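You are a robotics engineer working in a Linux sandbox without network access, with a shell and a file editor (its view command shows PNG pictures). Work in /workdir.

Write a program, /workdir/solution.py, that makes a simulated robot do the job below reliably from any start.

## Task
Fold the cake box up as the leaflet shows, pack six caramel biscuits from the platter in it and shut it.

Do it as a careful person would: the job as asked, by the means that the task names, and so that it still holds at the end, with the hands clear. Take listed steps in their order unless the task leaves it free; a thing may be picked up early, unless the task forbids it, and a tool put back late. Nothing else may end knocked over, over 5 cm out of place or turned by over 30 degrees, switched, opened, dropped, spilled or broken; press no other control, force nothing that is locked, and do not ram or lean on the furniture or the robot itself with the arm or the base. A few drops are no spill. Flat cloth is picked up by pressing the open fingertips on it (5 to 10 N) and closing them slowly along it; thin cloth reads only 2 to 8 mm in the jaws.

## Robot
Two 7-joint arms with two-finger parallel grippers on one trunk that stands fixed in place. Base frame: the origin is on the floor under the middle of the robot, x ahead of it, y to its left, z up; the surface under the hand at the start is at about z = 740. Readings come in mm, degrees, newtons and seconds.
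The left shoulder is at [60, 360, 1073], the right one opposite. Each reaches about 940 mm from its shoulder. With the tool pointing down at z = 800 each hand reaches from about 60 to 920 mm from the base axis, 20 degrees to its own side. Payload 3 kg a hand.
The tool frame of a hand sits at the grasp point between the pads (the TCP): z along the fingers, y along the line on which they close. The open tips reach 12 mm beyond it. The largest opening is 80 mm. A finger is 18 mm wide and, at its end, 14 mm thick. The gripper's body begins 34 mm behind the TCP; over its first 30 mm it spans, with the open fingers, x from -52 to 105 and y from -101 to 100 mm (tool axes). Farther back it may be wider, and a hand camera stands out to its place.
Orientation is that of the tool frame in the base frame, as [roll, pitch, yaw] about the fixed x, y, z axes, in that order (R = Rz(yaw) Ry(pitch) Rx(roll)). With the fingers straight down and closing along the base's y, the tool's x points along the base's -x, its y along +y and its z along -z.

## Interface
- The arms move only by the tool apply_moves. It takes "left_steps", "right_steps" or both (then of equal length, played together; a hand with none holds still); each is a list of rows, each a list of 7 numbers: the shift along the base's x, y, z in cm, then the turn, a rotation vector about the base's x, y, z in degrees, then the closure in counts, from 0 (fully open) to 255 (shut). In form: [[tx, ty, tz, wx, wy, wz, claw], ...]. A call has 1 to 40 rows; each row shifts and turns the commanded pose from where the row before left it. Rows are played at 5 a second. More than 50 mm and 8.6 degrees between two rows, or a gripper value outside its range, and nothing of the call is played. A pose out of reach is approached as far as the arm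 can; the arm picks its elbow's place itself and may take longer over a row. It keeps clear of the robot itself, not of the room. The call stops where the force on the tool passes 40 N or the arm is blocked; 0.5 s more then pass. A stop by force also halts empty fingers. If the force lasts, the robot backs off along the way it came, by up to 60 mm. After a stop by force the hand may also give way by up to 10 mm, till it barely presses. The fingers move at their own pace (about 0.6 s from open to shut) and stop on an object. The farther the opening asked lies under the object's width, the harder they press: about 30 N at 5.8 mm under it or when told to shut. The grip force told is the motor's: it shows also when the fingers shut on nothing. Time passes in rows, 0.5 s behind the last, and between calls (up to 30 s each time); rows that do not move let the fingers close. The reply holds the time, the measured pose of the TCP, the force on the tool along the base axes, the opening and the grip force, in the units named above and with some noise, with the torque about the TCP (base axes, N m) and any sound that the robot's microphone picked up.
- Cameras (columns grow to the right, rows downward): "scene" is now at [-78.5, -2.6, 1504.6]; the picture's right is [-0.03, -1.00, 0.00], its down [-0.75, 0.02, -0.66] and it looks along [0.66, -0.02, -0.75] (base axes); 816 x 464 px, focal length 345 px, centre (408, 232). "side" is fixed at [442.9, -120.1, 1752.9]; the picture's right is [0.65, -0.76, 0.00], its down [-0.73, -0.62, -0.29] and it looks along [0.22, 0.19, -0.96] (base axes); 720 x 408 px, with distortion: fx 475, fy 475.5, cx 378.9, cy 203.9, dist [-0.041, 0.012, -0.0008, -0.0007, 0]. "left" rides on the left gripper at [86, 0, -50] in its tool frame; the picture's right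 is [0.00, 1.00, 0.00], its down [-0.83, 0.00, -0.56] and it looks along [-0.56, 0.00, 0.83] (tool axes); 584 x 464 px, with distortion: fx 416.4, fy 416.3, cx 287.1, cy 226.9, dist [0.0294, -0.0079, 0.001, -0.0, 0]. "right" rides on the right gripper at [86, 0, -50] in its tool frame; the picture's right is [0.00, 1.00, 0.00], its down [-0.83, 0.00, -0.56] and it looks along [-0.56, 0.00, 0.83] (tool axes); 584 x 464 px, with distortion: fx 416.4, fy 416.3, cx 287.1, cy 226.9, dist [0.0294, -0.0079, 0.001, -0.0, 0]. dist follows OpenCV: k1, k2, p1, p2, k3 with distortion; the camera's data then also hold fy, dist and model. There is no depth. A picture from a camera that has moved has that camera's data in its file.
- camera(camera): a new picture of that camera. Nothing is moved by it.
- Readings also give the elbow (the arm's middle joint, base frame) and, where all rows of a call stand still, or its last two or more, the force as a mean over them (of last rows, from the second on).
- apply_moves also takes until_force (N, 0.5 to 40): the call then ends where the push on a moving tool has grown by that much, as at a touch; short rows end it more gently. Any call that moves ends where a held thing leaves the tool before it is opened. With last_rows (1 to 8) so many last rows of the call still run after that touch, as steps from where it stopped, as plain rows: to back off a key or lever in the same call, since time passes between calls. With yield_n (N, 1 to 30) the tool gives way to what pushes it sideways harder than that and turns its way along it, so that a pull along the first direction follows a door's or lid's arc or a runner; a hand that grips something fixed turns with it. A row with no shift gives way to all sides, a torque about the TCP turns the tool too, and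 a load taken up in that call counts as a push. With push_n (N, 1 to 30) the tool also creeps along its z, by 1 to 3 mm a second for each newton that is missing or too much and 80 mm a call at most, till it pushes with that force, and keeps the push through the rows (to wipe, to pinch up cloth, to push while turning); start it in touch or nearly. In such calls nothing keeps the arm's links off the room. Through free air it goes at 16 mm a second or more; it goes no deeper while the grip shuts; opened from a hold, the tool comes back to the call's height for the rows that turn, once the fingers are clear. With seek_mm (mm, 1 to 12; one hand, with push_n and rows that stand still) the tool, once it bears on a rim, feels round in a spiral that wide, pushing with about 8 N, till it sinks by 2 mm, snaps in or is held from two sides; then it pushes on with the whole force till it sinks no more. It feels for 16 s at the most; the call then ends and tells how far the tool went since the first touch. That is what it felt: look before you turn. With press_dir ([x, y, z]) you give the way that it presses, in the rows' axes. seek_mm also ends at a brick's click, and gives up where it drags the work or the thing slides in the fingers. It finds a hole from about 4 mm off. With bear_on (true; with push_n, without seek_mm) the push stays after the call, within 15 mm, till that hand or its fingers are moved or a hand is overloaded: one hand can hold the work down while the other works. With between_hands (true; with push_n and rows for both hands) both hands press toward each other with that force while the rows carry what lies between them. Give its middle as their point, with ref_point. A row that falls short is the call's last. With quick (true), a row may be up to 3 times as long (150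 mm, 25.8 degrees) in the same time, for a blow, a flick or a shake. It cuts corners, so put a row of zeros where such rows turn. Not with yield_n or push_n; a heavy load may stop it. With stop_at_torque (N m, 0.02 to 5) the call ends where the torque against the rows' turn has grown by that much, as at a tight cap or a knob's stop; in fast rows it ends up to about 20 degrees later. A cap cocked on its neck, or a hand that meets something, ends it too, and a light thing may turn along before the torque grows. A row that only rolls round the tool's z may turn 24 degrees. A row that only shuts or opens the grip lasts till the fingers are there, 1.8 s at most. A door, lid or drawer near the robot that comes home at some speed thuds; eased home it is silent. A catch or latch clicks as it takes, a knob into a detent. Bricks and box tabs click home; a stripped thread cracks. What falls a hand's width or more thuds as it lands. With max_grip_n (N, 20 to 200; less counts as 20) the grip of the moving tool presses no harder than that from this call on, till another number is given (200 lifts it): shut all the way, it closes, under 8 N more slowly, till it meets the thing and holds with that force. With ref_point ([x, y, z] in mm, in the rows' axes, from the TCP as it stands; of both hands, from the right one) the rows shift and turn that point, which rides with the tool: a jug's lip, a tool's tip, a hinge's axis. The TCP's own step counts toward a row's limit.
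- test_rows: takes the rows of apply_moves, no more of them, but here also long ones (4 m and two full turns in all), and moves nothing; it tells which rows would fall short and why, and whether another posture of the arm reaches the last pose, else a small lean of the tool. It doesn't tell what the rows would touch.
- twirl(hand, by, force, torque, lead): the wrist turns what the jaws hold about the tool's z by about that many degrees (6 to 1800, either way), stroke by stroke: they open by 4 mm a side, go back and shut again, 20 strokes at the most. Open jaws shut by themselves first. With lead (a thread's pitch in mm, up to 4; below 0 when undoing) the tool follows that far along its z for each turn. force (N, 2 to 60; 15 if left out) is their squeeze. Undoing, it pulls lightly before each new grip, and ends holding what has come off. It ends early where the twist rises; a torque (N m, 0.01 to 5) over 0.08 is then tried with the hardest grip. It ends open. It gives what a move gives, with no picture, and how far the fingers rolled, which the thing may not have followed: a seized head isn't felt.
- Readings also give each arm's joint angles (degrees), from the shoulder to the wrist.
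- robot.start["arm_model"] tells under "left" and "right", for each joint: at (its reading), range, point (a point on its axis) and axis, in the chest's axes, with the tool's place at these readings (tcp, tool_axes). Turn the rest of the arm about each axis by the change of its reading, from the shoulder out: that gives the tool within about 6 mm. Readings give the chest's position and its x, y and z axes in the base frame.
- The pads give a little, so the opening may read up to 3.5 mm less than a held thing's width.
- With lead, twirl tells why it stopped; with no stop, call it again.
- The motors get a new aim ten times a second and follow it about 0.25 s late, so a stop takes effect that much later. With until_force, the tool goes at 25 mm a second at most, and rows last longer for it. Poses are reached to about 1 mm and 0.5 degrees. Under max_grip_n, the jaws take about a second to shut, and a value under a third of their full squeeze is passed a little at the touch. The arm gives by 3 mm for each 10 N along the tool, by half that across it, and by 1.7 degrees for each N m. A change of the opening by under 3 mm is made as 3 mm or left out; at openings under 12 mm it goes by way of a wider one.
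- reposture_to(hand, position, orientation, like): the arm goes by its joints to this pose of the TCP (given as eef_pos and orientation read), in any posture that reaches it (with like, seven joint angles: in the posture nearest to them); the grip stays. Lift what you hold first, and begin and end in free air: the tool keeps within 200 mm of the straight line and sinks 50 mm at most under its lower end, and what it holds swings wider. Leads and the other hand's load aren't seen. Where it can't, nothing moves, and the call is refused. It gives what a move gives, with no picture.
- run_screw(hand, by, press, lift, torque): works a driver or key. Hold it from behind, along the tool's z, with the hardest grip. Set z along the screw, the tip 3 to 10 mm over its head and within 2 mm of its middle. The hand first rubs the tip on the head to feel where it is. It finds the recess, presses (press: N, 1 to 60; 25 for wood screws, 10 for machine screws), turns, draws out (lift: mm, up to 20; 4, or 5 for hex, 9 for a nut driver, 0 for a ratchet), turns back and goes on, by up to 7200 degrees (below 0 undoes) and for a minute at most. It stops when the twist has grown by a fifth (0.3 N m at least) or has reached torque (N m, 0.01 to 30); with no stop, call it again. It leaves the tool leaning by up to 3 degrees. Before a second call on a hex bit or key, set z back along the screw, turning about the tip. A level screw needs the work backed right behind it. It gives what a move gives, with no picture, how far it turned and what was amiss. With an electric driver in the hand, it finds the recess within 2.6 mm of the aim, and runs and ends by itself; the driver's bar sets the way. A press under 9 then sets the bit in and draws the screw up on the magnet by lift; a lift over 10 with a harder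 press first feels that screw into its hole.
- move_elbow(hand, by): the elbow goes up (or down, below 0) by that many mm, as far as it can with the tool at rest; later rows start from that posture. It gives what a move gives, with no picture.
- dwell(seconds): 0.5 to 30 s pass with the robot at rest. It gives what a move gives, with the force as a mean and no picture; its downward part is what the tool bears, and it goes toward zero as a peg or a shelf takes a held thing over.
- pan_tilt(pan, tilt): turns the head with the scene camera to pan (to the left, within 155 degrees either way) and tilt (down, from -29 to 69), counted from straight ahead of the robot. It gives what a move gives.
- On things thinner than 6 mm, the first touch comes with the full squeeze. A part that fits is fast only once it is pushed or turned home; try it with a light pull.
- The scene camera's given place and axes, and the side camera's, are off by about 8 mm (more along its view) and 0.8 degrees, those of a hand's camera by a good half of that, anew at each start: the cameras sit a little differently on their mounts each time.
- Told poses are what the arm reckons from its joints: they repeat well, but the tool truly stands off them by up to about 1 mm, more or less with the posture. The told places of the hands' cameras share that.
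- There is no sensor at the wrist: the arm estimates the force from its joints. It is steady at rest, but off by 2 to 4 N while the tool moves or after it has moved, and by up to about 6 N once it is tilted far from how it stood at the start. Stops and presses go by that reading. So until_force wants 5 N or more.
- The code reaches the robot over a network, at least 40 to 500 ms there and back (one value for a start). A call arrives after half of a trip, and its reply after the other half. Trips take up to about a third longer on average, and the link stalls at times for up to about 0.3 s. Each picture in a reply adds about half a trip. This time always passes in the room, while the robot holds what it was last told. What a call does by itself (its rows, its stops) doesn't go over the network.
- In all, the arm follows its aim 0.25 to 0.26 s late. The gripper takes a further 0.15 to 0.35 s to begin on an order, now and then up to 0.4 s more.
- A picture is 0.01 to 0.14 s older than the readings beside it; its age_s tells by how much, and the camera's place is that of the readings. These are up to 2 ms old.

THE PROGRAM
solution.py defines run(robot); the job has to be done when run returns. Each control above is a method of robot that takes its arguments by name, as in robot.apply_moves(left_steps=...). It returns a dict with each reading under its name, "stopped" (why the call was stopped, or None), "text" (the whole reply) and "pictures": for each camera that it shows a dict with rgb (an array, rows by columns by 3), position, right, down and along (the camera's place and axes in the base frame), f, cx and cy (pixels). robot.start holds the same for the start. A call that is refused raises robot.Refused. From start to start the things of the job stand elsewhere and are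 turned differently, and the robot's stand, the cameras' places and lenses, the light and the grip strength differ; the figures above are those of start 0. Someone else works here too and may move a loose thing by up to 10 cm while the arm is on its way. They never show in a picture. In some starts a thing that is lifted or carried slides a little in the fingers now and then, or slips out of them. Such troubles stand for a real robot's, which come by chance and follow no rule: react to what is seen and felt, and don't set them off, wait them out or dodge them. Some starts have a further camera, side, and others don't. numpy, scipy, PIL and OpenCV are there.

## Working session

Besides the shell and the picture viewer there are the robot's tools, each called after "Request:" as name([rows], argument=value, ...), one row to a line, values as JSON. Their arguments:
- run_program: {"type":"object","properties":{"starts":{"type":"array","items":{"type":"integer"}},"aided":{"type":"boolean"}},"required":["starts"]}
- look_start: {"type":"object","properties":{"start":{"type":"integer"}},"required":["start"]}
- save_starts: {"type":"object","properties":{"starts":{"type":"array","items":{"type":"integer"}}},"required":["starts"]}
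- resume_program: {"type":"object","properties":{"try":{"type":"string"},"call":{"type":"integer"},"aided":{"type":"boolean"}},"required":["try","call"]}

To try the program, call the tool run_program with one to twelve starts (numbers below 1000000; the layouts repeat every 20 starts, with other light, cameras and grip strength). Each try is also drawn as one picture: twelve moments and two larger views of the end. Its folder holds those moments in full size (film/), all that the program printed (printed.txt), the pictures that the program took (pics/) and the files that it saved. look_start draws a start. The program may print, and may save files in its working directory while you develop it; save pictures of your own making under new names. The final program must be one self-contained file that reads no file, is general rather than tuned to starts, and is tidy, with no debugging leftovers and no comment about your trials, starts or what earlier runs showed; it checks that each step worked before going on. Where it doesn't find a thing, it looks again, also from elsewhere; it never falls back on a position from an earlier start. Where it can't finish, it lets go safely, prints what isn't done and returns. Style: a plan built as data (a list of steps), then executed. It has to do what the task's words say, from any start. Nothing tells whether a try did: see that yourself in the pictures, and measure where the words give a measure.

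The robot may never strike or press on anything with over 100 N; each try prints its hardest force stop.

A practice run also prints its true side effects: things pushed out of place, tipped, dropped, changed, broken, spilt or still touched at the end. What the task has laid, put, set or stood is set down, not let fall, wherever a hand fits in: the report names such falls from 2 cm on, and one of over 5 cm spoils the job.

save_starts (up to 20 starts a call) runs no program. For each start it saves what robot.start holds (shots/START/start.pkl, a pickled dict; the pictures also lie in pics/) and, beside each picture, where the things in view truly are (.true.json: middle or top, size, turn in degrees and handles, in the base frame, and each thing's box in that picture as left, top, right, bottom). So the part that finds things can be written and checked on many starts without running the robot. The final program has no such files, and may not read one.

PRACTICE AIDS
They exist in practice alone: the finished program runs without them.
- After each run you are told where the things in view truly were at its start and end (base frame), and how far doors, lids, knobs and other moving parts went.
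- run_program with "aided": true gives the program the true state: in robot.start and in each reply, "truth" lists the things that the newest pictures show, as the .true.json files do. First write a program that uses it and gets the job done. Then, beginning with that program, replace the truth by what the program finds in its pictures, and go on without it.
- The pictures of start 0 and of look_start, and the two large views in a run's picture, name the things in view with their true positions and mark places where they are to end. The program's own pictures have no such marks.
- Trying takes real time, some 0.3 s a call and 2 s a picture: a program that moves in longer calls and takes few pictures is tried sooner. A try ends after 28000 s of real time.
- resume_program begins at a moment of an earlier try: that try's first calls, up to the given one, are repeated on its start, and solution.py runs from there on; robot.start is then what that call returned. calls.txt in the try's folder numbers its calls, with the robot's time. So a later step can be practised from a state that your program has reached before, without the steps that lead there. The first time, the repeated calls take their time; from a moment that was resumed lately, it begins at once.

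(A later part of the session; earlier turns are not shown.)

```bash
cd /workdir && ls . src dev runs | head -150 && wc -l src/* && cat src/1_geometry.py src/3a_blank.py
```

```text
.:
dev
pics
runs
shots
solution.py
src
start0
v

dev:
L
build.py
dry.py
edges.py
fake.py
layouts.py
lib0.py
lib1.py
lib2.py
reach.py
sheet.py
shim.py
steps.py
sub.py
vis.py
x.py
x_all.py

runs:
002_start0
003_start0
004_start0
005_start0
006_start0
007_start0
008_start0
009_start0
010_start0
011_start0
012_start0
013_start0
014_start0
015_start17
016_start0
017_start0
018_start0
019_start0
020_start0
021_start0
022_start0
023_start0
024_start0
025_start0
026_start0
027_start0
028_start0
029_start0
030_start0
031_start0
032_start0
033_start0
034_start0
035_start0
036_start0
037_start0
038_start0
039_start0
040_start0
041_start0
042_start0
043_start0
044_start0

src:
1_geometry.py
2_arms.py
3a_blank.py
4_steps.py
5_plan.py
  133 src/1_geometry.py
  210 src/2_arms.py
   14 src/3a_blank.py
  336 src/4_steps.py
   73 src/5_plan.py
  766 total
"""Fold a cake box from its flat blank, pack six biscuits in it and shut it.

Lengths are in mm, angles in degrees and forces in N. Hand poses are given in
the box's frame: its origin lies on the table under the middle of the base,
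+Y points to the lid and +Z up. "Near" parts lie at -X, "far" parts at +X.

A crease keeps only some 55 % of its greatest bend, so whatever has to stand
by itself is folded far over. The tuck flap is left springy on purpose: it
bears on the front wall and so holds the lid down.
"""
import math
from collections import namedtuple

import cv2
import numpy as np
from scipy.optimize import least_squares
from scipy.spatial.transform import Rotation

HANDS = ("left", "right")
NEAR, FAR = -1, 1
FRONT, BACK = -1, 1
TABLE = 740.0
EX, EY, EZ = np.eye(3)


class Trouble(Exception):
    """A step went wrong: the hands back off and the step may be tried again."""


# --------------------------------------------------------------------------
# Geometry
# --------------------------------------------------------------------------

TIP = 12.0          # the fingertips reach this far beyond the TCP
FINGER_HALF = 9.0   # half a finger's width
FINGER = 14.5       # a fingertip's thickness

Pose = namedtuple("Pose", "point axes opening")


def sin(angle):
    return math.sin(math.radians(angle))


def cos(angle):
    return math.cos(math.radians(angle))


def bearing(vector):
    return math.degrees(math.atan2(vector[1], vector[0]))


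def vec(*values):
    return np.array(values, float)


def unit(vector):
    return vector / np.linalg.norm(vector, axis=-1, keepdims=True)


def turn(rotation_vector):
    return Rotation.from_rotvec(rotation_vector, degrees=True).as_matrix()


def turn_between(old, new):
    return Rotation.from_matrix(new @ old.T).as_rotvec(degrees=True)


def ramp(value, span, outputs):
    return float(np.interp(value, span, outputs))


class Place(namedtuple("Place", "x y yaw")):
    """A frame that lies on the table."""

    @property
    def origin(self):
        return vec(self.x, self.y, TABLE)

    @property
    def axes(self):
        return turn(self.yaw * EZ)

    def world(self, points):
        return self.origin + np.asarray(points, float) @ self.axes.T

    def local(self, points):
        return (points - self.origin) @ self.axes

    def world_pose(self, pose):
        return Pose(self.world(pose.point), self.axes @ pose.axes, pose.opening)

    def local_pose(self, pose):
        return Pose(self.local(pose.point), self.axes.T @ pose.axes, pose.opening)

    def toward(self, other, share):
        return Place(*(vec(*self) + share * (vec(*other) - vec(*self))))


def aim(spin, *leans):
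    """Tool axes: fingers down, the camera at bearing 180 + spin, then leant.

    Each lean is a level vector: the hand leans that way by its length."""
    axes = turn(spin * EZ) @ np.diag([-1.0, 1.0, -1.0])
    for lean in leans:
        axes = turn(np.cross(EZ, lean)) @ axes
    return axes


def tip_corners(axes, opening):
    """The corners of the fingertips, from the middle between them."""
    return np.array([[x, sign * (opening / 2 + y), 0] for x in (-FINGER_HALF, FINGER_HALF)
                     for sign in (-1, 1) for y in (0, FINGER)]) @ axes.T


def at(point, axes, opening=0.0, spot=(0, 0)):
    """The pose that puts a spot (tool x, y) of the fingertips' plane on a point."""
    return Pose(vec(*point) - axes @ vec(*spot, TIP), axes, opening)


def standing(x, y, z, axes, opening=0.0):
    """The pose over x, y whose lowest fingertip corner is at height z."""
    return at((x, y, z - tip_corners(axes, opening)[:, 2].min()), axes, opening)


def shift(pose, by=0.0, opening=None):
    return Pose(pose.point + by, pose.axes, pose.opening if opening is None else opening)


def raised(pose, height):
    return shift(pose, max(0.0, height - pose.point[2]) * EZ)


# --------------------------------------------------------------------------
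# The blank
# --------------------------------------------------------------------------

CARD = 3.0          # thickness
HINGE = CARD / 2    # height of the creases while the blank lies flat
SIDE = 89.4         # X of the side walls' creases
WALL = 94.6         # Y of the front and back walls' creases
HEIGHT = 51.0       # of the lid's crease once the back wall stands
LID = 177.4         # the lid's length
LID_SIDE = 84.5     # X of the wings' creases
LID_END = 321.5     # Y of the tuck flap's crease in the flat blank
```

```bash
cd /workdir && cat src/2_arms.py
```

```text
# --------------------------------------------------------------------------
# The arms
# --------------------------------------------------------------------------

def angle_about(axis, old, new):
    """The turns about an axis that take vectors to others."""
    along = (old @ axis) * (new @ axis)
    return np.degrees(np.arctan2(np.cross(old, new) @ axis, (old * new).sum(-1) - along))


def two_turns(outer, inner, old, new, branch):
    """The turns about two square axes that take vectors to others (NaN if none)."""
    a, b = (new @ outer)[..., None], (old @ inner)[..., None]
    rest = (new * new).sum(-1, keepdims=True) - a * a - b * b
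    middle = a * outer + b * inner + branch * np.sqrt(np.where(rest > 0, rest, np.nan)) * np.cross(outer, inner)
    return angle_about(outer, middle, new), angle_about(inner, old, middle)


class Arm:
    """Kinematics of one arm, used to choose where its elbow goes."""

    def __init__(self, start, hand):
        model = start["arm_model"][hand]
        chest = np.array(start["chest axes"]).T
        self.outward = 1 if hand == "left" else -1
        self.zero, self.range = vec(*model["at"]), np.array(model["range"], float)
        self.points = np.array(model["point"]) @ chest.T + start["chest position"]
        self.axes = unit(np.array(model["axis"]) @ chest.T)
        self.tcp = chest @ model["tcp"] + start["chest position"]
        self.tool = chest @ np.array(model["tool_axes"]).T
        self.shoulder = self.points[0]

    def spin(self, joint, angles):
        return Rotation.from_rotvec(np.nan_to_num(angles)[:, None] * self.axes[joint], degrees=True)

    def postures(self, pose):
        """Joint readings that reach a pose, and how far out each has its elbow."""
        shoulder, elbow, wrist, flange = self.points[[0, 3, 4, 6]]
        axes = self.axes
        roll = np.arange(*self.range[6], 1.0) - self.zero[6]
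        tool = Rotation.from_matrix(pose.axes @ self.tool.T)
        hand = tool * self.spin(6, -roll)
        reach = pose.point + tool.apply(flange - self.tcp) + hand.apply(wrist - flange) - shoulder
        fore, upper = wrist - elbow, shoulder - elbow
        cosine = (fore @ fore + upper @ upper - (reach * reach).sum(1)) / (2 * math.sqrt((fore @ fore) * (upper @ upper)))
        bent = angle_about(axes[3], fore, upper)
        bend = bent - np.sign(bent) * np.degrees(np.arccos(np.where(np.abs(cosine) < 1, cosine, np.nan)))
        to_shoulder = self.spin(3, -bend).apply(upper) - fore
        line = unit(reach)
        left = unit(np.cross(EZ, line))
        found, swivels = [], []
        for wrist_branch in (-1, 1):
            q5, q6 = two_turns(axes[4], axes[5], hand.inv().apply(-reach), to_shoulder, wrist_branch)
            arm = hand * (self.spin(3, bend) * self.spin(4, q5) * self.spin(5, q6)).inv()
            out = arm.apply(-upper)
            swivel = np.arctan2(self.outward * (out * left).sum(1), (out * np.cross(line, left)).sum(1))
            for shoulder_branch in (-1, 1):
                q1, q2 = two_turns(axes[0], axes[1], axes[2], arm.apply(axes[2]), shoulder_branch)
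                rest = (self.spin(0, q1) * self.spin(1, q2)).inv() * arm
                q3 = angle_about(axes[2], axes[3], rest.apply(axes[3]))
                found.append(np.column_stack([q1, q2, q3, bend, q5, q6, roll]) + self.zero)
                swivels.append(np.degrees(swivel))
        low, high = self.range.T
        joints = (np.vstack(found) - low) % 360 + low
        valid = (joints < high).all(1)
        return joints[valid], np.concatenate(swivels)[valid]

    def posture(self, pose, elbow):
        """An easy posture for a pose, with the elbow about so many degrees out."""
        joints, swivels = self.postures(pose)
        if not len(joints):
            raise Trouble("a pose is out of reach")
        room = np.minimum(joints - self.range[:, 0], self.range[:, 1] - joints)
        cost = (np.abs(swivels - elbow) + 2 * np.maximum(0, 18 - room).sum(1)
                + 0.1 * np.abs(joints[:, [2, 4]]).sum(1) + 30 * (joints[:, 1] < 0))
        return joints[cost.argmin()]


class Hands:
    """Moves both hands through poses that are given in `frame`."""

    CRUISE = 165.0

    def __init__(self, robot):
        self.robot = robot
        self.readings = robot.start
        self.arms = {hand: Arm(robot.start, hand) for hand in HANDS}
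        self.frame = Place(0.0, 0.0, 0.0)
        self.aims = {hand: self.measured(hand, min(80.0, self.width(hand))) for hand in HANDS}
        self.clicks = 0
        self.last_flown = "right"

    def width(self, hand):
        return self.readings[hand + "_width"]

    def force(self, hand):
        return vec(*self.readings[hand + "_contact_force"])

    def measured(self, hand, opening):
        axes = Rotation.from_euler("xyz", self.readings[hand + "_orientation"], degrees=True).as_matrix()
        return Pose(vec(*self.readings[hand + "_eef_pos"]), axes, opening)

    def here(self, hand):
        return self.frame.local_pose(self.aims[hand])

    def call(self, control, **arguments):
        try:
            self.readings = getattr(self.robot, control)(**arguments)
        except self.robot.Refused as refusal:
            raise Trouble(f"a move was refused: {refusal}") from refusal
        self.clicks += self.readings["text"].count("click")
        if self.readings["stopped"]:
            self.give_up_aims(HANDS, f"a move was stopped: {self.readings['stopped']}")

    def give_up_aims(self, hands, why):
        for hand in hands:
            self.aims[hand] = self.measured(hand, self.aims[hand].opening)
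        raise Trouble(why)

    def go(self, pace=40.0, rest=0, grip=None, **paths):
        """Move hands together, each to a pose or along a list of them.

        A row is at most `pace` long; `rest` rows without motion follow."""
        paths = {hand: [path] if isinstance(path, Pose) else path for hand, path in paths.items()}
        aims = dict(self.aims)
        rows = {hand: [] for hand in paths}
        for index in range(max(map(len, paths.values()))):
            goals = {hand: self.frame.world_pose(path[min(index, len(path) - 1)]) for hand, path in paths.items()}
            moves = {hand: (goal.point - aims[hand].point, turn_between(aims[hand].axes, goal.axes))
                     for hand, goal in goals.items()}
            count = max(1, *(math.ceil(max(np.linalg.norm(way) / pace, np.linalg.norm(twist) / 8.0))
                             for way, twist in moves.values()))
            for hand, (way, twist) in moves.items():
                for opening in np.linspace(aims[hand].opening, goals[hand].opening, count + 1)[1:]:
                    rows[hand].append(vec(*(way / count / 10), *(twist / count), 255 * (1 - opening / 80)).tolist())
            aims.update(goals)
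        for steps in rows.values():
            steps += [[0.0] * 6 + steps[-1][6:]] * rest
        options = {"max_grip_n": grip} if grip else {}
        for hand in paths:
            self.aims[hand] = shift(self.aims[hand], opening=aims[hand].opening)
        for first in range(0, max(map(len, rows.values())), 40):
            self.call("apply_moves", **{hand + "_steps": steps[first:first + 40] for hand, steps in rows.items()}, **options)
        self.aims = aims
        for hand in paths:
            miss = np.linalg.norm(self.measured(hand, 0).point - aims[hand].point)
            if miss > 5 + 0.6 * np.linalg.norm(self.force(hand)):
                self.give_up_aims([hand], f"the {hand} hand fell short by {miss:.0f} mm")

    def wait(self, seconds):
        if seconds:
            self.call("dwell", seconds=seconds)

    def fly(self, hand, pose, elbow=25.0):
        """Rise, then go by the joints to the cruising height over a pose."""
        if self.here(hand).point[2] < self.CRUISE - 10:
            self.go(**{hand: raised(self.here(hand), self.CRUISE)})
        goal = self.frame.world_pose(raised(pose, self.CRUISE))
        self.call("reposture_to", hand=hand, position=goal.point.tolist(),
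                  orientation=Rotation.from_matrix(goal.axes).as_euler("xyz", degrees=True).tolist(),
                  like=self.arms[hand].posture(goal, elbow).tolist())
        self.aims[hand], self.last_flown = self.measured(hand, self.aims[hand].opening), hand
        if abs(self.aims[hand].opening - pose.opening) > 1:
            self.jaws(hand, pose.opening)

    def reach(self, hand, pose):
        self.fly(hand, pose)
        self.go(**{hand: pose})

    def jaws(self, hand, opening, grip=None):
        self.go(rest=3, grip=grip, **{hand: shift(self.here(hand), opening=opening)})

    def pressing(self, hand, pose, depth):
        """An aim so far under a pose on the card that the hand bears on it without creeping."""
        home = unit((self.frame.local(self.arms[hand].shoulder) - pose.point) * [1, 1, 0])
        return shift(pose, depth * (home / 3 - EZ))

    def press(self, hand, pose, force):
        """Bear on the card at a pose with about the given force."""
        unloaded, depth = self.force(hand)[2], force / 3
        for _ in range(4):
            self.go(pace=4, rest=1, **{hand: self.pressing(hand, pose, depth)})
            lack = force - (self.force(hand)[2] - unloaded)
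            if abs(lack) < 2.5:
                return
            depth += np.clip(lack / 2.4, -3, 5)
        if lack > force / 2:
            raise Trouble("the card was not felt under the hand")

    def carry(self, hands, places, pace=15.0):
        """Take the frame through some places, and these hands along with it."""
        held = {hand: self.here(hand) for hand in hands}
        self.go(pace=pace, **{hand: [self.frame.local_pose(place.world_pose(pose)) for place in places]
                              for hand, pose in held.items()})
        self.frame = places[-1]

    def back_off(self):
        """Let go, draw the fingers out along themselves and lift both hands."""
        for hand in sorted(HANDS, key=lambda hand: self.readings[hand + "_gripper_force"]):
            pose = self.here(hand)
            try:
                if self.readings[hand + "_gripper_force"] > 5 and self.width(hand) > 1.5:
                    self.jaws(hand, self.width(hand) + 12)
                out = shift(self.here(hand), -60 * pose.axes[:, 2])
                self.go(pace=15, **{hand: [out, raised(out, self.CRUISE)]})
            except Trouble as trouble:
                print(f"while backing off: {trouble}")
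```

```bash
cd /workdir && cat src/4_steps.py
```

```text
# --------------------------------------------------------------------------
# Moving the box
# --------------------------------------------------------------------------

def drag(job, goal):
    """Slide the blank over the table, under one hand at each end."""
    hands = job.hands
    pins = {"left": standing(0, 260, CARD, aim(0, 20 * EX)), "right": standing(0, -150, CARD, aim(0, 12 * EX))}
    job.approach(**{hand: shift(pin, 9 * EZ) for hand, pin in pins.items()})
    start = hands.frame
    hands.go(pace=4, **{hand: hands.pressing(hand, pin, 3.5) for hand, pin in pins.items()})
    hands.carry(HANDS, [start.toward(goal, share) for share in np.linspace(0, 1.08, 7)[1:]], pace=8)
    hands.go(**{hand: shift(hands.here(hand), 100 * EZ) for hand in HANDS})


def pinch_side(job, hand, side, y, lean=15, height=20):
    """Take a side wall between the pads, which also stands it upright."""
    toward = 1 if hand == "left" else -1
    job.approach(**{hand: at((side * SIDE, y, height), aim(-90 * toward, lean * toward * EY), 44)})
    job.hands.jaws(hand, 0)
    if not 1.5 < job.hands.width(hand) < 6:
        raise Trouble("the side wall is not between the pads")


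def let_go(hands, hand, opening=30):
    hands.jaws(hand, opening)
    hands.go(**{hand: shift(hands.here(hand), -90 * hands.here(hand).axes[:, 2])})


def carry(job, goal):
    """Move the tray by its far side wall, just clear of the table."""
    hands = job.hands
    pinch_side(job, "left", FAR, 30, lean=10)
    start = hands.frame
    hands.go(left=shift(hands.here("left"), 3 * EZ))
    hands.carry(["left"], [start.toward(goal, share) for share in np.linspace(0, 1, 13)[1:]])
    hands.go(left=shift(hands.here("left"), -4 * EZ))
    let_go(hands, "left")


# --------------------------------------------------------------------------
# Folding
# --------------------------------------------------------------------------

def pusher(out, lean, aside=np.zeros(3)):
    """Tool axes for pushing a flap that points `out`: leant that way, jaws along the crease."""
    return aim(bearing(out), aside, lean * out)


def sweep(hinge, out, angle, axes, length, floor=None):
    """The pose of a shut hand that has pushed a flap up to an angle from beneath."""
    normal, along = EZ * cos(angle) - out * sin(angle), out * cos(angle) + EZ * sin(angle)
    root, finger, corners = vec(*hinge) - CARD / 2 * normal, axes[:, 2], tip_corners(axes, 0)
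    if finger @ normal < 0:     # the flap's edge rides on the side of the fingers
        tip = root + length * along + 12 * finger - FINGER_HALF * np.sign(axes[2, 0]) * axes[:, 0]
    else:                       # their tips bear on its face
        tip = root + (length - 12) * along - normal * (corners @ normal).max()
    if floor is not None:
        tip += finger * max(0, floor - tip[2] - corners[:, 2].min()) / finger[2]
    return at(tip, axes)


def lever_far_side(job):
    """Pin the far side to the table and tip the rest up about its crease."""
    hands = job.hands
    pin = standing(106, 60, CARD, aim(180, 20 * EX))

    def hook(angle):
        point = (SIDE - 213 * cos(angle), -65, 213 * sin(angle))
        return at(point, aim(180, -(45 + max(0, angle) / 3) * EX), spot=(FINGER_HALF, 0))

    def yielding(angle):
        if angle > 35:
            return hands.pressing("left", pin, ramp(angle, [35, 50], [1.5, 6]))
        return shift(hands.pressing("left", pin, 1.5), 25 * math.tan(math.radians(35 - max(angle, 0))) * EZ)

    job.approach(left=shift(pin, 9 * EZ), right=shift(hook(-4), -35 * EX))
    hands.go(pace=5, left=hands.pressing("left", pin, 6), right=hook(-4))
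    hands.go(rest=8, right=[hook(angle) for angle in range(-4, 61, 4)])
    angles = np.linspace(60, -4, 17)
    hands.go(left=[yielding(angle) for angle in angles], right=[hook(angle) for angle in angles])
    hands.go(left=shift(hands.here("left"), 60 * EZ), right=shift(hook(-4), -35 * EX))


def fold_side(job, side, first, top, dwell):
    """Hold the base down and sweep a side wall from `first` degrees up to `top`."""
    hands = job.hands
    holder, worker = HANDS if side == NEAR else HANDS[::-1]
    out, apart, over = side * EX, -side * EY, top > 90
    pin = standing(*(40 * apart - 40 * over * out)[:2], CARD, aim(bearing(out), 12 * apart))
    axes = pusher(out, 45 if side == NEAR else 40, -10 * over * apart)

    def arc(angle):
        return sweep(SIDE * out - 40 * apart + HINGE * EZ, out, angle, axes, 48.1, None if side == NEAR else 1.5)

    job.approach(**{worker: shift(arc(first), 25 * out), holder: shift(pin, 9 * EZ)})
    hands.press(holder, pin, 18)
    hands.go(pace=8, **{worker: arc(first)})
    hands.go(rest=4, **{worker: [arc(angle) for angle in np.linspace(first, top, (top - first) // 6)]})
    hands.wait(dwell)
    clear = shift(arc(0.42 * top), 15 * out)
    hands.go(**{worker: [arc(angle) for angle in np.linspace(top, 0.42 * top, 8)] + [clear]})
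    hands.go(**{worker: shift(clear, 60 * EZ), holder: shift(hands.here(holder), 90 * EZ)})


def fold_ears(job, end):
    """Hold the blank down at its other end and turn both ears of one end in."""
    hands = job.hands
    holder, worker = HANDS if end == FRONT else HANDS[::-1]
    pin = standing(0, 158, CARD, aim(0, 12 * EX), 80) if end == FRONT else standing(0, -150, CARD, aim(0, 12 * EX), 60)

    def turned(side, angle):
        along, normal = vec(-side * sin(angle), end * cos(angle), 0), vec(side * cos(angle), end * sin(angle), 0)
        axes = aim(-end * (90 + side * ramp(angle, [35, 90], [55, 0])), ramp(angle, [60, 100], [4, 0]) * normal)
        finger = np.sign(axes[:, 1] @ (along if angle < 90 else -side * EX))
        edge = -np.sign(axes[:, 0] @ (normal if angle < 90 else end * EY))
        point = vec(side * 91, end * 91, 13) + 34 * along + CARD / 2 * normal
        return at(point, axes, 64, (FINGER_HALF * edge, 32 * finger))

    job.approach(**{holder: shift(pin, 9 * EZ)})
    hands.press(holder, pin, 16)
    for side in (FAR, NEAR):
        beside = shift(turned(side, 0), 22 * side * EX)
        hands.fly(worker, beside)
        hands.go(**{worker: [beside] + [turned(side, angle) for angle in np.linspace(0, 150, 21)]})
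        hands.wait(8)
        hands.go(**{worker: [turned(side, angle) for angle in np.linspace(150, 100, 7)] + [shift(turned(side, 100), 60 * EZ)]})


def hold_tray(job):
    """Hold the tray down by its far side wall."""
    pinch_side(job, "left", FAR, 55)
    job.hands.go(left=shift(job.hands.here("left"), -2 * EZ))


def square_near_side(job):
    pinch_side(job, "right", NEAR, -45)
    job.hands.wait(3)
    let_go(job.hands, "right")


def lift_front_wall(job):
    """Hook under the corner of the front wall that overhangs the table's edge."""
    hands = job.hands

    def hook(angle):
        point = (-77, -WALL - 82 * cos(angle), 82 * sin(angle) - 8)
        return at(point, aim(180, -45 * EX), spot=(FINGER_HALF, -FINGER))

    hold_tray(job)
    hands.reach("right", shift(hook(-4), -30 * EX))
    hands.go(pace=8, right=hook(-4))
    hands.go(rest=5, right=[hook(angle) for angle in np.linspace(-4, 70, 13)])
    clear = shift(hook(24), -30 * EX)
    hands.go(right=[hook(angle) for angle in np.linspace(70, 24, 7)] + [clear, shift(clear, 80 * EZ)])
    let_go(hands, "left")


def roll_front_wall(job):
    """Stand the front wall up, roll the inner wall over the ears and click its tabs home."""
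    hands, x, opening = job.hands, -10, 36
    outer_face = (0, opening / 2 + FINGER)

    def rising(angle):
        axes = aim(0, -25 * EY)
        along, outside = vec(0, -cos(angle), sin(angle)), vec(0, -sin(angle), -cos(angle))
        edge = vec(x, -WALL, HINGE) + 104 * along + CARD / 2 * outside
        return at(edge + 12 * (axes[:, 2] if angle < 65 else -along), axes, opening, outer_face)

    def rolling(angle):
        axes = aim(0, -ramp(angle, [20, 90], [25, 0]) * EY)
        along, outside = vec(0, sin(angle), cos(angle)), vec(0, -cos(angle), sin(angle))
        point = vec(x, -WALL, 50.3) + 43 * along + outside * (CARD / 2 + max(0, FINGER * (axes[:, 1] @ outside)))
        return at(point, axes, opening, outer_face)

    def astride(y, z, lean, width):
        return at((x, y, z), aim(0, lean * EY), width)

    hold_tray(job)
    hands.reach("right", shift(rising(job.folds["front wall"] - 5), -15 * EY))
    hands.go(rest=2, right=[rising(angle) for angle in np.linspace(job.folds["front wall"] - 5, 90, 10)])
    hands.go(rest=2, right=[rolling(angle) for angle in np.linspace(0, 90, 13)])
    hands.go(pace=5, rest=2, right=[astride(-83.5, 30, 0, opening), astride(-85, 15, 0, opening)])
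    hands.clicks = 0
    for _ in range(4):
        hands.go(rest=3, right=astride(-86, 13, 10, 30))
        hands.go(rest=5, right=astride(-89, 12, 10, 0))
        for y, lean in ((-90, 5), (-90, 0), (-90, -5), (-90, -10), (-91, 0)):
            hands.go(rest=3, right=astride(y, 12, lean, 0))
        if hands.clicks >= 2:
            break
    hands.jaws("right", 30)
    hands.go(right=[shift(hands.here("right"), 50 * EZ), shift(hands.here("right"), vec(0, -60, 90))])
    let_go(hands, "left")
    if hands.clicks < 2:
        raise Trouble("the tabs did not click")


def behind_lid(angle, length, lean, height=HINGE):
    """The left hand's pose for pushing the lid up about a crease at the back, at some height."""
    axes = aim(-90, ramp(angle, [0, 20], [-12, 0]) * EX, ramp(angle, [0, 20], [40, lean]) * EY)
    return sweep((-40, WALL, height), EY, angle, axes, length)


def get_under_lid(job, length):
    """Hold the tray by its near side and put the left hand under the lid's overhanging corner."""
    pinch_side(job, "right", NEAR, -58, lean=28, height=35)
    under = behind_lid(-1.5, length, 50)
    job.hands.reach("left", shift(under, 40 * EY))
    job.hands.go(pace=8, left=under)


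def crease_back_wall(job):
    """Raise the back wall with the lid, then lay it back to get at the lid's flaps."""
    hands, axes = job.hands, aim(-90, 15 * EX)
    arc = [behind_lid(angle, 267, ramp(angle, [40, 80], [50, 25])) for angle in np.linspace(0, 100, 21)]
    get_under_lid(job, 267)
    hands.go(left=arc)
    hands.wait(3)
    job.peek("upright")
    clear = shift(arc[3], 45 * EY)
    hands.go(left=arc[:2:-1] + [clear, standing(0, 380, 220, axes), standing(40, 180, 220, axes)])
    job.peek("free")
    hands.go(left=[standing(40, WALL + 90 * cos(angle), CARD + 90 * sin(angle), axes) for angle in (60, 45, 30, 15, 4)])
    hands.press("left", standing(40, WALL + 90, CARD, axes), 15)
    hands.wait(10)
    hands.go(pace=20, left=standing(40, 180, 100, axes))
    let_go(hands, "right")


def fold_lid_flap(job, out, top, dwell):
    """Hold the lid down and sweep a wing or the tuck flap, where it overhangs the table."""
    hands = job.hands
    side = out[0]
    holder, worker = HANDS[::-1] if side == FAR else HANDS
    if side:
        hinge, axes, elbow = (side * LID_SIDE, 280, HINGE), pusher(out, 35), 50
        pin = standing(-22 * side, 198, CARD, aim(bearing(out), -3 * EY, -16 * out))
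    else:
        hinge, axes, elbow = (-35, LID_END, HINGE), pusher(out, 40, -15 * EX), 25
        pin = standing(35, 198, CARD, aim(90, 10 * EX))

    def arc(angle):
        return sweep(hinge, out, angle, axes, 40)

    beside = shift(arc(-8), 16 * out)
    job.approach({worker: elbow, holder: 40}, **{worker: shift(beside, 100 * EZ), holder: shift(pin, 9 * EZ)})
    hands.press(holder, pin, 24)
    hands.go(**{worker: beside})
    hands.go(pace=8, **{worker: arc(-8)})
    hands.go(rest=4, **{worker: [arc(angle) for angle in np.linspace(-8, top, 28)]})
    hands.wait(dwell)
    hands.go(**{worker: [arc(angle) for angle in np.linspace(top, 80, 12)] + [shift(arc(80), 10 * out + 60 * EZ)]})
    hands.go(**{holder: shift(hands.here(holder), 90 * EZ)})


# --------------------------------------------------------------------------
# Packing and shutting
# --------------------------------------------------------------------------

def pack(job, spot):
    """Take a biscuit by its rim, gently, and set it down on a spot of the base."""
    hands, axes = job.hands, aim(90)
    x, y, z = job.pick_biscuit(axes)
    hands.go(right=at((x, y, z + 6), axes, 62))
    hands.jaws("right", 40, grip=20)
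    if not 41.5 < hands.width("right") < 47:
        raise Trouble("no biscuit is between the pads")
    way = np.linspace((x, y), spot, 12)
    from_tray = (np.abs(way) - (SIDE, WALL)).max(1)
    path = [at((*point, ramp(distance, [45, 90], [66, 42])), axes, 40) for point, distance in zip(way, from_tray)]
    hands.go(pace=25, right=path)
    hands.go(pace=12, right=at((*spot, CARD + 6.5), axes, 40))
    if hands.width("right") < 41.5:
        raise Trouble("the biscuit slipped out")
    hands.jaws("right", 52)
    hands.go(pace=20, grip=200, right=at((*spot, 80), axes, 52))


def shut_lid(job):
    """Swing the lid over, tuck its flap in behind the front wall and press it shut."""
    hands = job.hands

    def rising(angle):
        return behind_lid(angle, ramp(angle, [42, 60, 75, 90], [228, 205, 190, 130]), 50)

    def leaning(angle):
        return behind_lid(angle, 81, ramp(angle, [110, 150], [50, 32]), HEIGHT)

    def tucking(gape, fold, behind=35.0, below=18.0):
        """One finger lies on the lid and the other on the tuck flap."""
        along, normal = vec(0, -cos(gape), sin(gape)), vec(0, sin(gape), cos(gape))
        crease = vec(45, WALL, HEIGHT) + LID * along
        on_lid = crease - behind * along + CARD / 2 * normal
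        on_flap = (crease + below * (along * cos(fold) - normal * sin(fold))
                   + CARD / 2 * (normal * cos(fold) + along * sin(fold)))
        span = on_lid - on_flap
        return at((on_lid + on_flap) / 2, aim(180, bearing((span[1], -span[2])) * EY), np.linalg.norm(span))

    def lowering(gape, lean):
        point = (45, -47, HEIGHT + CARD / 2 + 142 * sin(gape) + max(0, FINGER * sin(lean)))
        return at(point, aim(180, lean * EY), 44, (0, -22))

    get_under_lid(job, 228)
    hands.go(pace=20, left=[rising(angle) for angle in np.linspace(0, 90, 19)])
    job.peek("90")
    hands.go(left=[leaning(angle) for angle in range(95, 131, 5)])
    job.peek("130")
    hands.jaws("right", 24)
    hands.go(right=[shift(hands.here("right"), vec(0, -18, 32)), shift(hands.here("right"), vec(0, -170, 90))])
    hands.go(left=[leaning(angle) for angle in np.linspace(135, 156, 5)])
    job.peek("over")
    taking = tucking(24, 40, 24, 26)
    hands.fly("right", shift(taking, vec(0, -90, 60)))
    hands.go(right=[shift(taking, vec(0, -20, 25)), shift(taking, vec(0, 0, 6))])
    hands.go(pace=5, right=tucking(20, 40, 24, 26))
    job.peek("take")
    backstop = at((20, WALL + CARD / 2, 44), aim(-90, 28 * EY), 80, (-FINGER_HALF, 0))
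    hands.go(left=[shift(hands.here("left"), vec(0, 40, 30)), shift(backstop, vec(0, 25, 40)), shift(backstop, 12 * EY)])
    hands.go(pace=4, left=backstop)
    job.peek("stop")
    hands.go(rest=2, right=[tucking(20, fold, ramp(fold, [40, 100], [24, 35]), ramp(fold, [40, 70], [26, 18]))
                            for fold in np.linspace(40, 120, 9)])
    job.peek("fold")
    hands.go(rest=1, right=[tucking(gape, 120) for gape in np.linspace(20, 9.5, 7)])
    job.peek("in")
    hands.go(pace=5, right=lowering(9.5, -8))
    hands.go(left=shift(backstop, vec(0, 90, 90)))
    hands.go(pace=5, right=lowering(9.5, 8))
    job.peek("free")
    hands.go(rest=2, right=[lowering(gape, 8) for gape in np.linspace(9.5, -1.5, 8)])
    job.peek("shut")
    hands.wait(5)
    hands.go(pace=15, right=shift(hands.here("right"), 100 * EZ))
```

```bash
cd /workdir && cat src/5_plan.py dev/shim.py dev/x.py dev/build.py dev/vis.py dev/edges.py
```

```text
# --------------------------------------------------------------------------
# The plan
# --------------------------------------------------------------------------

# Stations are where the box has to lie; x counts from the table's near edge.
Station = namedtuple("Station", "x y yaw slack_x slack_y slack_yaw")
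SIDE_OUT = Station(63, 235, 0, 3.5, 12, 2.2)    # the near side overhangs the edge
INLAND = Station(118, 235, 0, 10, 12, 4)        # both hands reach their ears
LID_OUT = Station(245, 230, 90, 5, 12, 2.5)     # the lid's end overhangs it
CORNER_OUT = Station(90, 175, 15, 5, 10, 2)     # a corner of the lid overhangs it

# `done` gives the least angle at which each of some creases has to rest after the step.
Step = namedtuple("Step", "label station action arguments done")
PLAN = [
    Step("loosen the far side", SIDE_OUT, lever_far_side, (), {"far side": 16}),
    Step("crease the near side", SIDE_OUT, fold_side, (NEAR, -12, 80, 0), {"near side": 28}),
    Step("crease the far side", SIDE_OUT, fold_side, (FAR, 18, 80, 0), {"far side": 30}),
    Step("stand the far side", SIDE_OUT, fold_side, (FAR, 34, 157, 20), {"far side": 68}),
    Step("stand the near side", SIDE_OUT, fold_side, (NEAR, 34, 157, 20), {"near side": 68}),
    Step("turn the front ears in", INLAND, fold_ears, (FRONT,), {"near front ear": 75, "far front ear": 75}),
    Step("turn the back ears in", INLAND, fold_ears, (BACK,), {"near back ear": 75, "far back ear": 75}),
    Step("square the near side", INLAND, square_near_side, (), {"near side": 79}),
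    Step("lift the front wall", SIDE_OUT, lift_front_wall, (), {"front wall": 22}),
    Step("lock the front wall", SIDE_OUT, roll_front_wall, (), {"front wall": 80, "inner wall": 80}),
    Step("crease the back wall", CORNER_OUT, crease_back_wall, (), {}),
    Step("crease the tuck flap", LID_OUT, fold_lid_flap, (EY, 105, 0), {"tuck flap": 40}),
    Step("stand the near wing", LID_OUT, fold_lid_flap, (-EX, 172, 5), {"near wing": 87}),
    Step("stand the far wing", LID_OUT, fold_lid_flap, (EX, 172, 5), {"far wing": 87}),
    *[Step("pack a biscuit", CORNER_OUT, pack, ((x, y),), {}) for y in (55, 5, -45) for x in (34, -34)],
    Step("shut the lid", CORNER_OUT, shut_lid, (), {}),
]


class Job:
    def __init__(self, robot):
        self.hands = Hands(robot)
        self.eyes = Eyes(robot, self.hands)
        self.edge = 401.0
        self.folds = {}

    def survey(self):
        hands = self.hands
        box = hands.frame
        centre = box.world((0, ramp(abs(box.yaw), [30, 90], [60, 170]), 0))
        for hand in sorted(HANDS, key=lambda hand: hand != hands.last_flown):
            toward = hands.arms[hand].outward
            view = Pose(centre + vec(0, 205 * toward, 220), aim(-90 * toward), 80.0)
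            hands.fly(hand, box.local_pose(view))
        hands.frame, self.folds = self.eyes.survey()

    def approach(self, elbows=None, **poses):
        """Fly hands over some poses, see that the box is still in its place, and come down."""
        for hand, pose in poses.items():
            self.hands.fly(hand, pose, (elbows or {}).get(hand, 25))
        self.hands.frame = self.eyes.confirm(list(poses))
        self.hands.go(**poses)

    def bring(self, station):
        goal = Place(self.edge + station.x, station.y, station.yaw)
        for _ in range(5):
            if (np.abs(vec(*self.hands.frame) - goal) <= station[3:]).all():
                return
            (carry if self.folds["far side"] > 65 else drag)(self, goal)
            self.survey()
        raise Trouble("the box could not be brought to its place")

    def peek(self, tag):
        self.eyes.peek(tag)

    def pick_biscuit(self, axes):
        return self.eyes.biscuit(axes)


# ---------------- dev shim: truth instead of vision
import builtins, pickle
def print(*a):
    with open("log.txt", "a") as f: builtins.print(*a, file=f)
np.set_printoptions(precision=1, suppress=True, linewidth=200)
NAMES = {"left side": "near side", "right side": "far side", "left front ear": "near front ear", "right front ear": "far front ear",
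         "left back ear": "near back ear", "right back ear": "far back ear", "front wall": "front wall", "wall top": "wall top", "inner wall": "inner wall",
         "back wall": "back wall", "lid": "lid", "lid flap": "tuck flap", "left lid wing": "near wing", "right lid wing": "far wing"}
def brief(folds):
    return " ".join("".join(w[0] for w in n.split()) + f"{a:.0f}" for n, a in folds.items() if abs(a) > 2.4)
_call = Hands.call
VERBOSE = [False]
def _logged(self, control, **arguments):
    try: _call(self, control, **arguments)
    finally:
        r = self.readings
        extra = [l[:170] for l in r["text"].split("\n") if l.strip() and not l.startswith(("stops so far", "time", "left_", "right_", "chest", "head", "left joints", "right joints")) and "as much as was" not in l]
        F = max(np.linalg.norm(self.force(h)) for h in HANDS)
        if extra or VERBOSE[0] or F > 30:
            s = f"   [{r['time']:.0f}] {control[:5]}"
            for h in HANDS:
                if h + "_steps" in arguments or arguments.get("hand") == h:
                    p = self.frame.local_pose(self.measured(h, 0))
                    s += f" {h[0].upper()}{(p.point + 12 * p.axes[:, 2]).round(1)} F{(self.force(h) @ self.frame.axes).round()} w{self.width(h):.1f} g{r[h + '_gripper_force']:.0f}"
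            print(s, extra or "")
Hands.call = _logged

class TruthEyes:
    def __init__(self, robot, hands):
        self.robot, self.hands, self.shots, self.label = robot, hands, [], ""
        self.folds = {n: 0.0 for n in NAMES.values()}
        self.things = []
        self.read(robot.start.get("truth"))
    def read(self, truth):
        seen = set()
        for t in truth or []:
            n = t["name"].replace("cake box ", "")
            if n in NAMES and "now" in t: self.folds[NAMES[n]] = t["now"]; seen.add(NAMES[n])
            if n == "cake box": self.place = Place(*t["centre"][:2], t["yaw"]); self.tilt = t["tilt"]; seen.add("box")
        return seen
    def snap(self, cams, tag):
        seen, self.things = set(), []
        for cam in cams:
            try: r = self.robot.camera(camera=cam)
            except self.robot.Refused: continue
            seen |= self.read(r.get("truth")); self.things += r.get("truth") or []
            self.shots.append((self.label + "/" + tag, cam, r["pictures"][cam], r.get("truth"), {k: v for k, v in self.hands.readings.items() if k not in ("pictures", "truth", "text")}))
        return seen
    def save(self):
        pickle.dump(self.shots, open("shots.pkl", "wb"))
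    def tell(self, tag, seen):
        print(f" {tag} [{self.hands.readings['time']:.0f}]", vec(*self.place), self.tilt or "", "" if "box" in seen else "?box", brief({n: a for n, a in self.folds.items() if n in seen}))
    def survey(self):
        seen = self.snap(("left", "right", "scene"), "survey"); self.tell("survey", seen)
        return self.place, dict(self.folds)
    def confirm(self, hands):
        seen = self.snap(hands, "hover")
        if "box" not in seen: return self.hands.frame
        if np.abs(vec(*self.place) - self.hands.frame).max() > 4:
            self.tell("MOVED", seen); raise Trouble("the box has been moved")
        return self.place
    def peek(self, tag, cams=("scene", "side")):
        self.tell(tag, self.snap(cams, tag))
        print("      ", "; ".join(f"{n[9:]} {self.hands.frame.local(vec(*c)).round()}" for n, c in {t["name"]: t["centre"] for t in self.things if t["name"] in ("cake box lid", "cake box lid flap")}.items()),
              *(f"{h[0].upper()} F{(self.hands.force(h) @ self.hands.frame.axes).round()}" for h in HANDS))
    def biscuit(self, axes):
        hands = self.hands
        def loose():
            B = [hands.frame.local(vec(*t["centre"])) for t in self.things if "biscuit" in t["name"]]
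            return [b for b in B if abs(b[0]) > 95 or abs(b[1]) > 100]
        self.snap(("scene",), "biscuits")
        b = max(loose(), key=lambda b: b[1])
        hands.fly("right", at((b[0], b[1], 130), axes, 62))
        self.snap(("right",), "biscuit")
        b = min(loose(), key=lambda c: np.linalg.norm(c - b))
        return b[0], b[1], b[2] - 10
Eyes = TruthEyes

def play(robot, steps, frame=None, openings={}):
    job = Job(robot)
    for step in PLAN[:[s is steps[0] for s in PLAN].index(True)]:
        job.eyes.folds.update({n: a + 8 for n, a in step.done.items()})
    job.hands.frame = Place(*frame) if frame else job.eyes.place
    for h, w in openings.items(): job.hands.aims[h] = shift(job.hands.aims[h], opening=w)
    try:
        if not openings: job.survey()
        for step in steps:
            print("==", step.label); job.eyes.label = step.label
            for attempt in range(2):
                try:
                    job.bring(step.station)
                    step.action(job, *step.arguments)
                    job.eyes.folds.update({n: a + 8 for n, a in step.done.items()})
                    job.survey()
                    break
                except Trouble as t:
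                    print("TROUBLE", t); job.eyes.peek("trouble"); job.hands.back_off(); job.survey()
            else: return job
            bad = {n: job.folds[n] for n, a in step.done.items() if job.folds[n] < a}
            if bad: print("NOT DONE", bad)
    finally:
        job.eyes.save()
    return job
def run(robot):
    play(robot, PLAN[10:], frame=(491, 175, 15))
#!/usr/bin/env python3
"""build.py [extra files...] : src/*.py + extras -> solution.py"""
import glob, sys
text = "".join(open(f).read() for f in sorted(glob.glob("/workdir/src/*.py")))
text += "".join(open(f).read() + "\n" for f in sys.argv[1:])
open("/workdir/solution.py", "w").write(text.rstrip() + "\n")
import numpy as np, cv2, pickle, json
def project(pic, P):
    d = np.asarray(P, float) - pic["position"]
    z = d @ pic["along"]; x = d @ pic["right"] / z; y = d @ pic["down"] / z
    if "dist" in pic:
        k1, k2, p1, p2, k3 = pic["dist"]
        r2 = x * x + y * y; g = 1 + k1 * r2 + k2 * r2 ** 2 + k3 * r2 ** 3
        x, y = x * g + 2 * p1 * x * y + p2 * (r2 + 2 * x * x), y * g + p1 * (r2 + 2 * y * y) + 2 * p2 * x * y
    return np.stack([pic["f"] * x + pic["cx"], pic.get("fy", pic["f"]) * y + pic["cy"]], -1)
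def ortho(pic, origin, ex, ey, w, h, s):
    u, v = np.meshgrid(np.arange(int(w * s)) / s, np.arange(int(h * s)) / s)
    P = np.asarray(origin) + u[..., None] * np.asarray(ex) + v[..., None] * np.asarray(ey)
    q = project(pic, P).astype(np.float32)
    return cv2.remap(pic["rgb"], q[..., 0], q[..., 1], cv2.INTER_CUBIC)
import pickle,sys,numpy as np,cv2
sys.path.insert(0,'dev'); from vis import *
ims=[]
for s in range(20):
    st=pickle.load(open(f'shots/{s}/start.pkl','rb')); pic={k:(np.array(v) if isinstance(v,list) else v) for k,v in st['pictures']['scene'].items()}
    o=ortho(pic,[1150,950,740],[0,-1,0],[-1,0,0],1600,950,0.25)
    f=o.astype(float)+1; b=np.log(f[...,2]/f[...,0]); ref=np.median(b[90:150,50:330]); 
    m=(b>ref-0.2)&(f.sum(2)>150)
    ys,xs=[],[]
    for u in range(60,340,3):
        col=np.convolve(m[:,u],np.ones(4),'same')>=4; i=np.nonzero(col[140:215])[0]
        if len(i): ys.append(950-u*4); xs.append(1150-(i.max()+140+1.5)*4)
    ys,xs=np.array(ys),np.array(xs); best=None
    rng=np.random.default_rng(0)
    for _ in range(400):
        i,j=rng.choice(len(ys),2,replace=False); k=(xs[i]-xs[j])/(ys[i]-ys[j]); r=np.abs(xs-xs[i]-k*(ys-ys[i]))<4
        if abs(k)<.3 and (best is None or r.sum()>best.sum()): best=r
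    k,c=np.polyfit(ys[best],xs[best],1)
    print(s,f'edge x(y=0)={c:.0f} x(200)={c+200*k:.0f} yaw={-np.degrees(np.arctan(k)):.1f}',best.sum())
    cv2.putText(o,str(s),(5,20),0,.7,(255,255,0),2); ims.append(o)
cv2.imwrite('v/orthos.png',np.vstack([np.hstack(ims[i:i+4]) for i in range(0,20,4)])[...,::-1])
```

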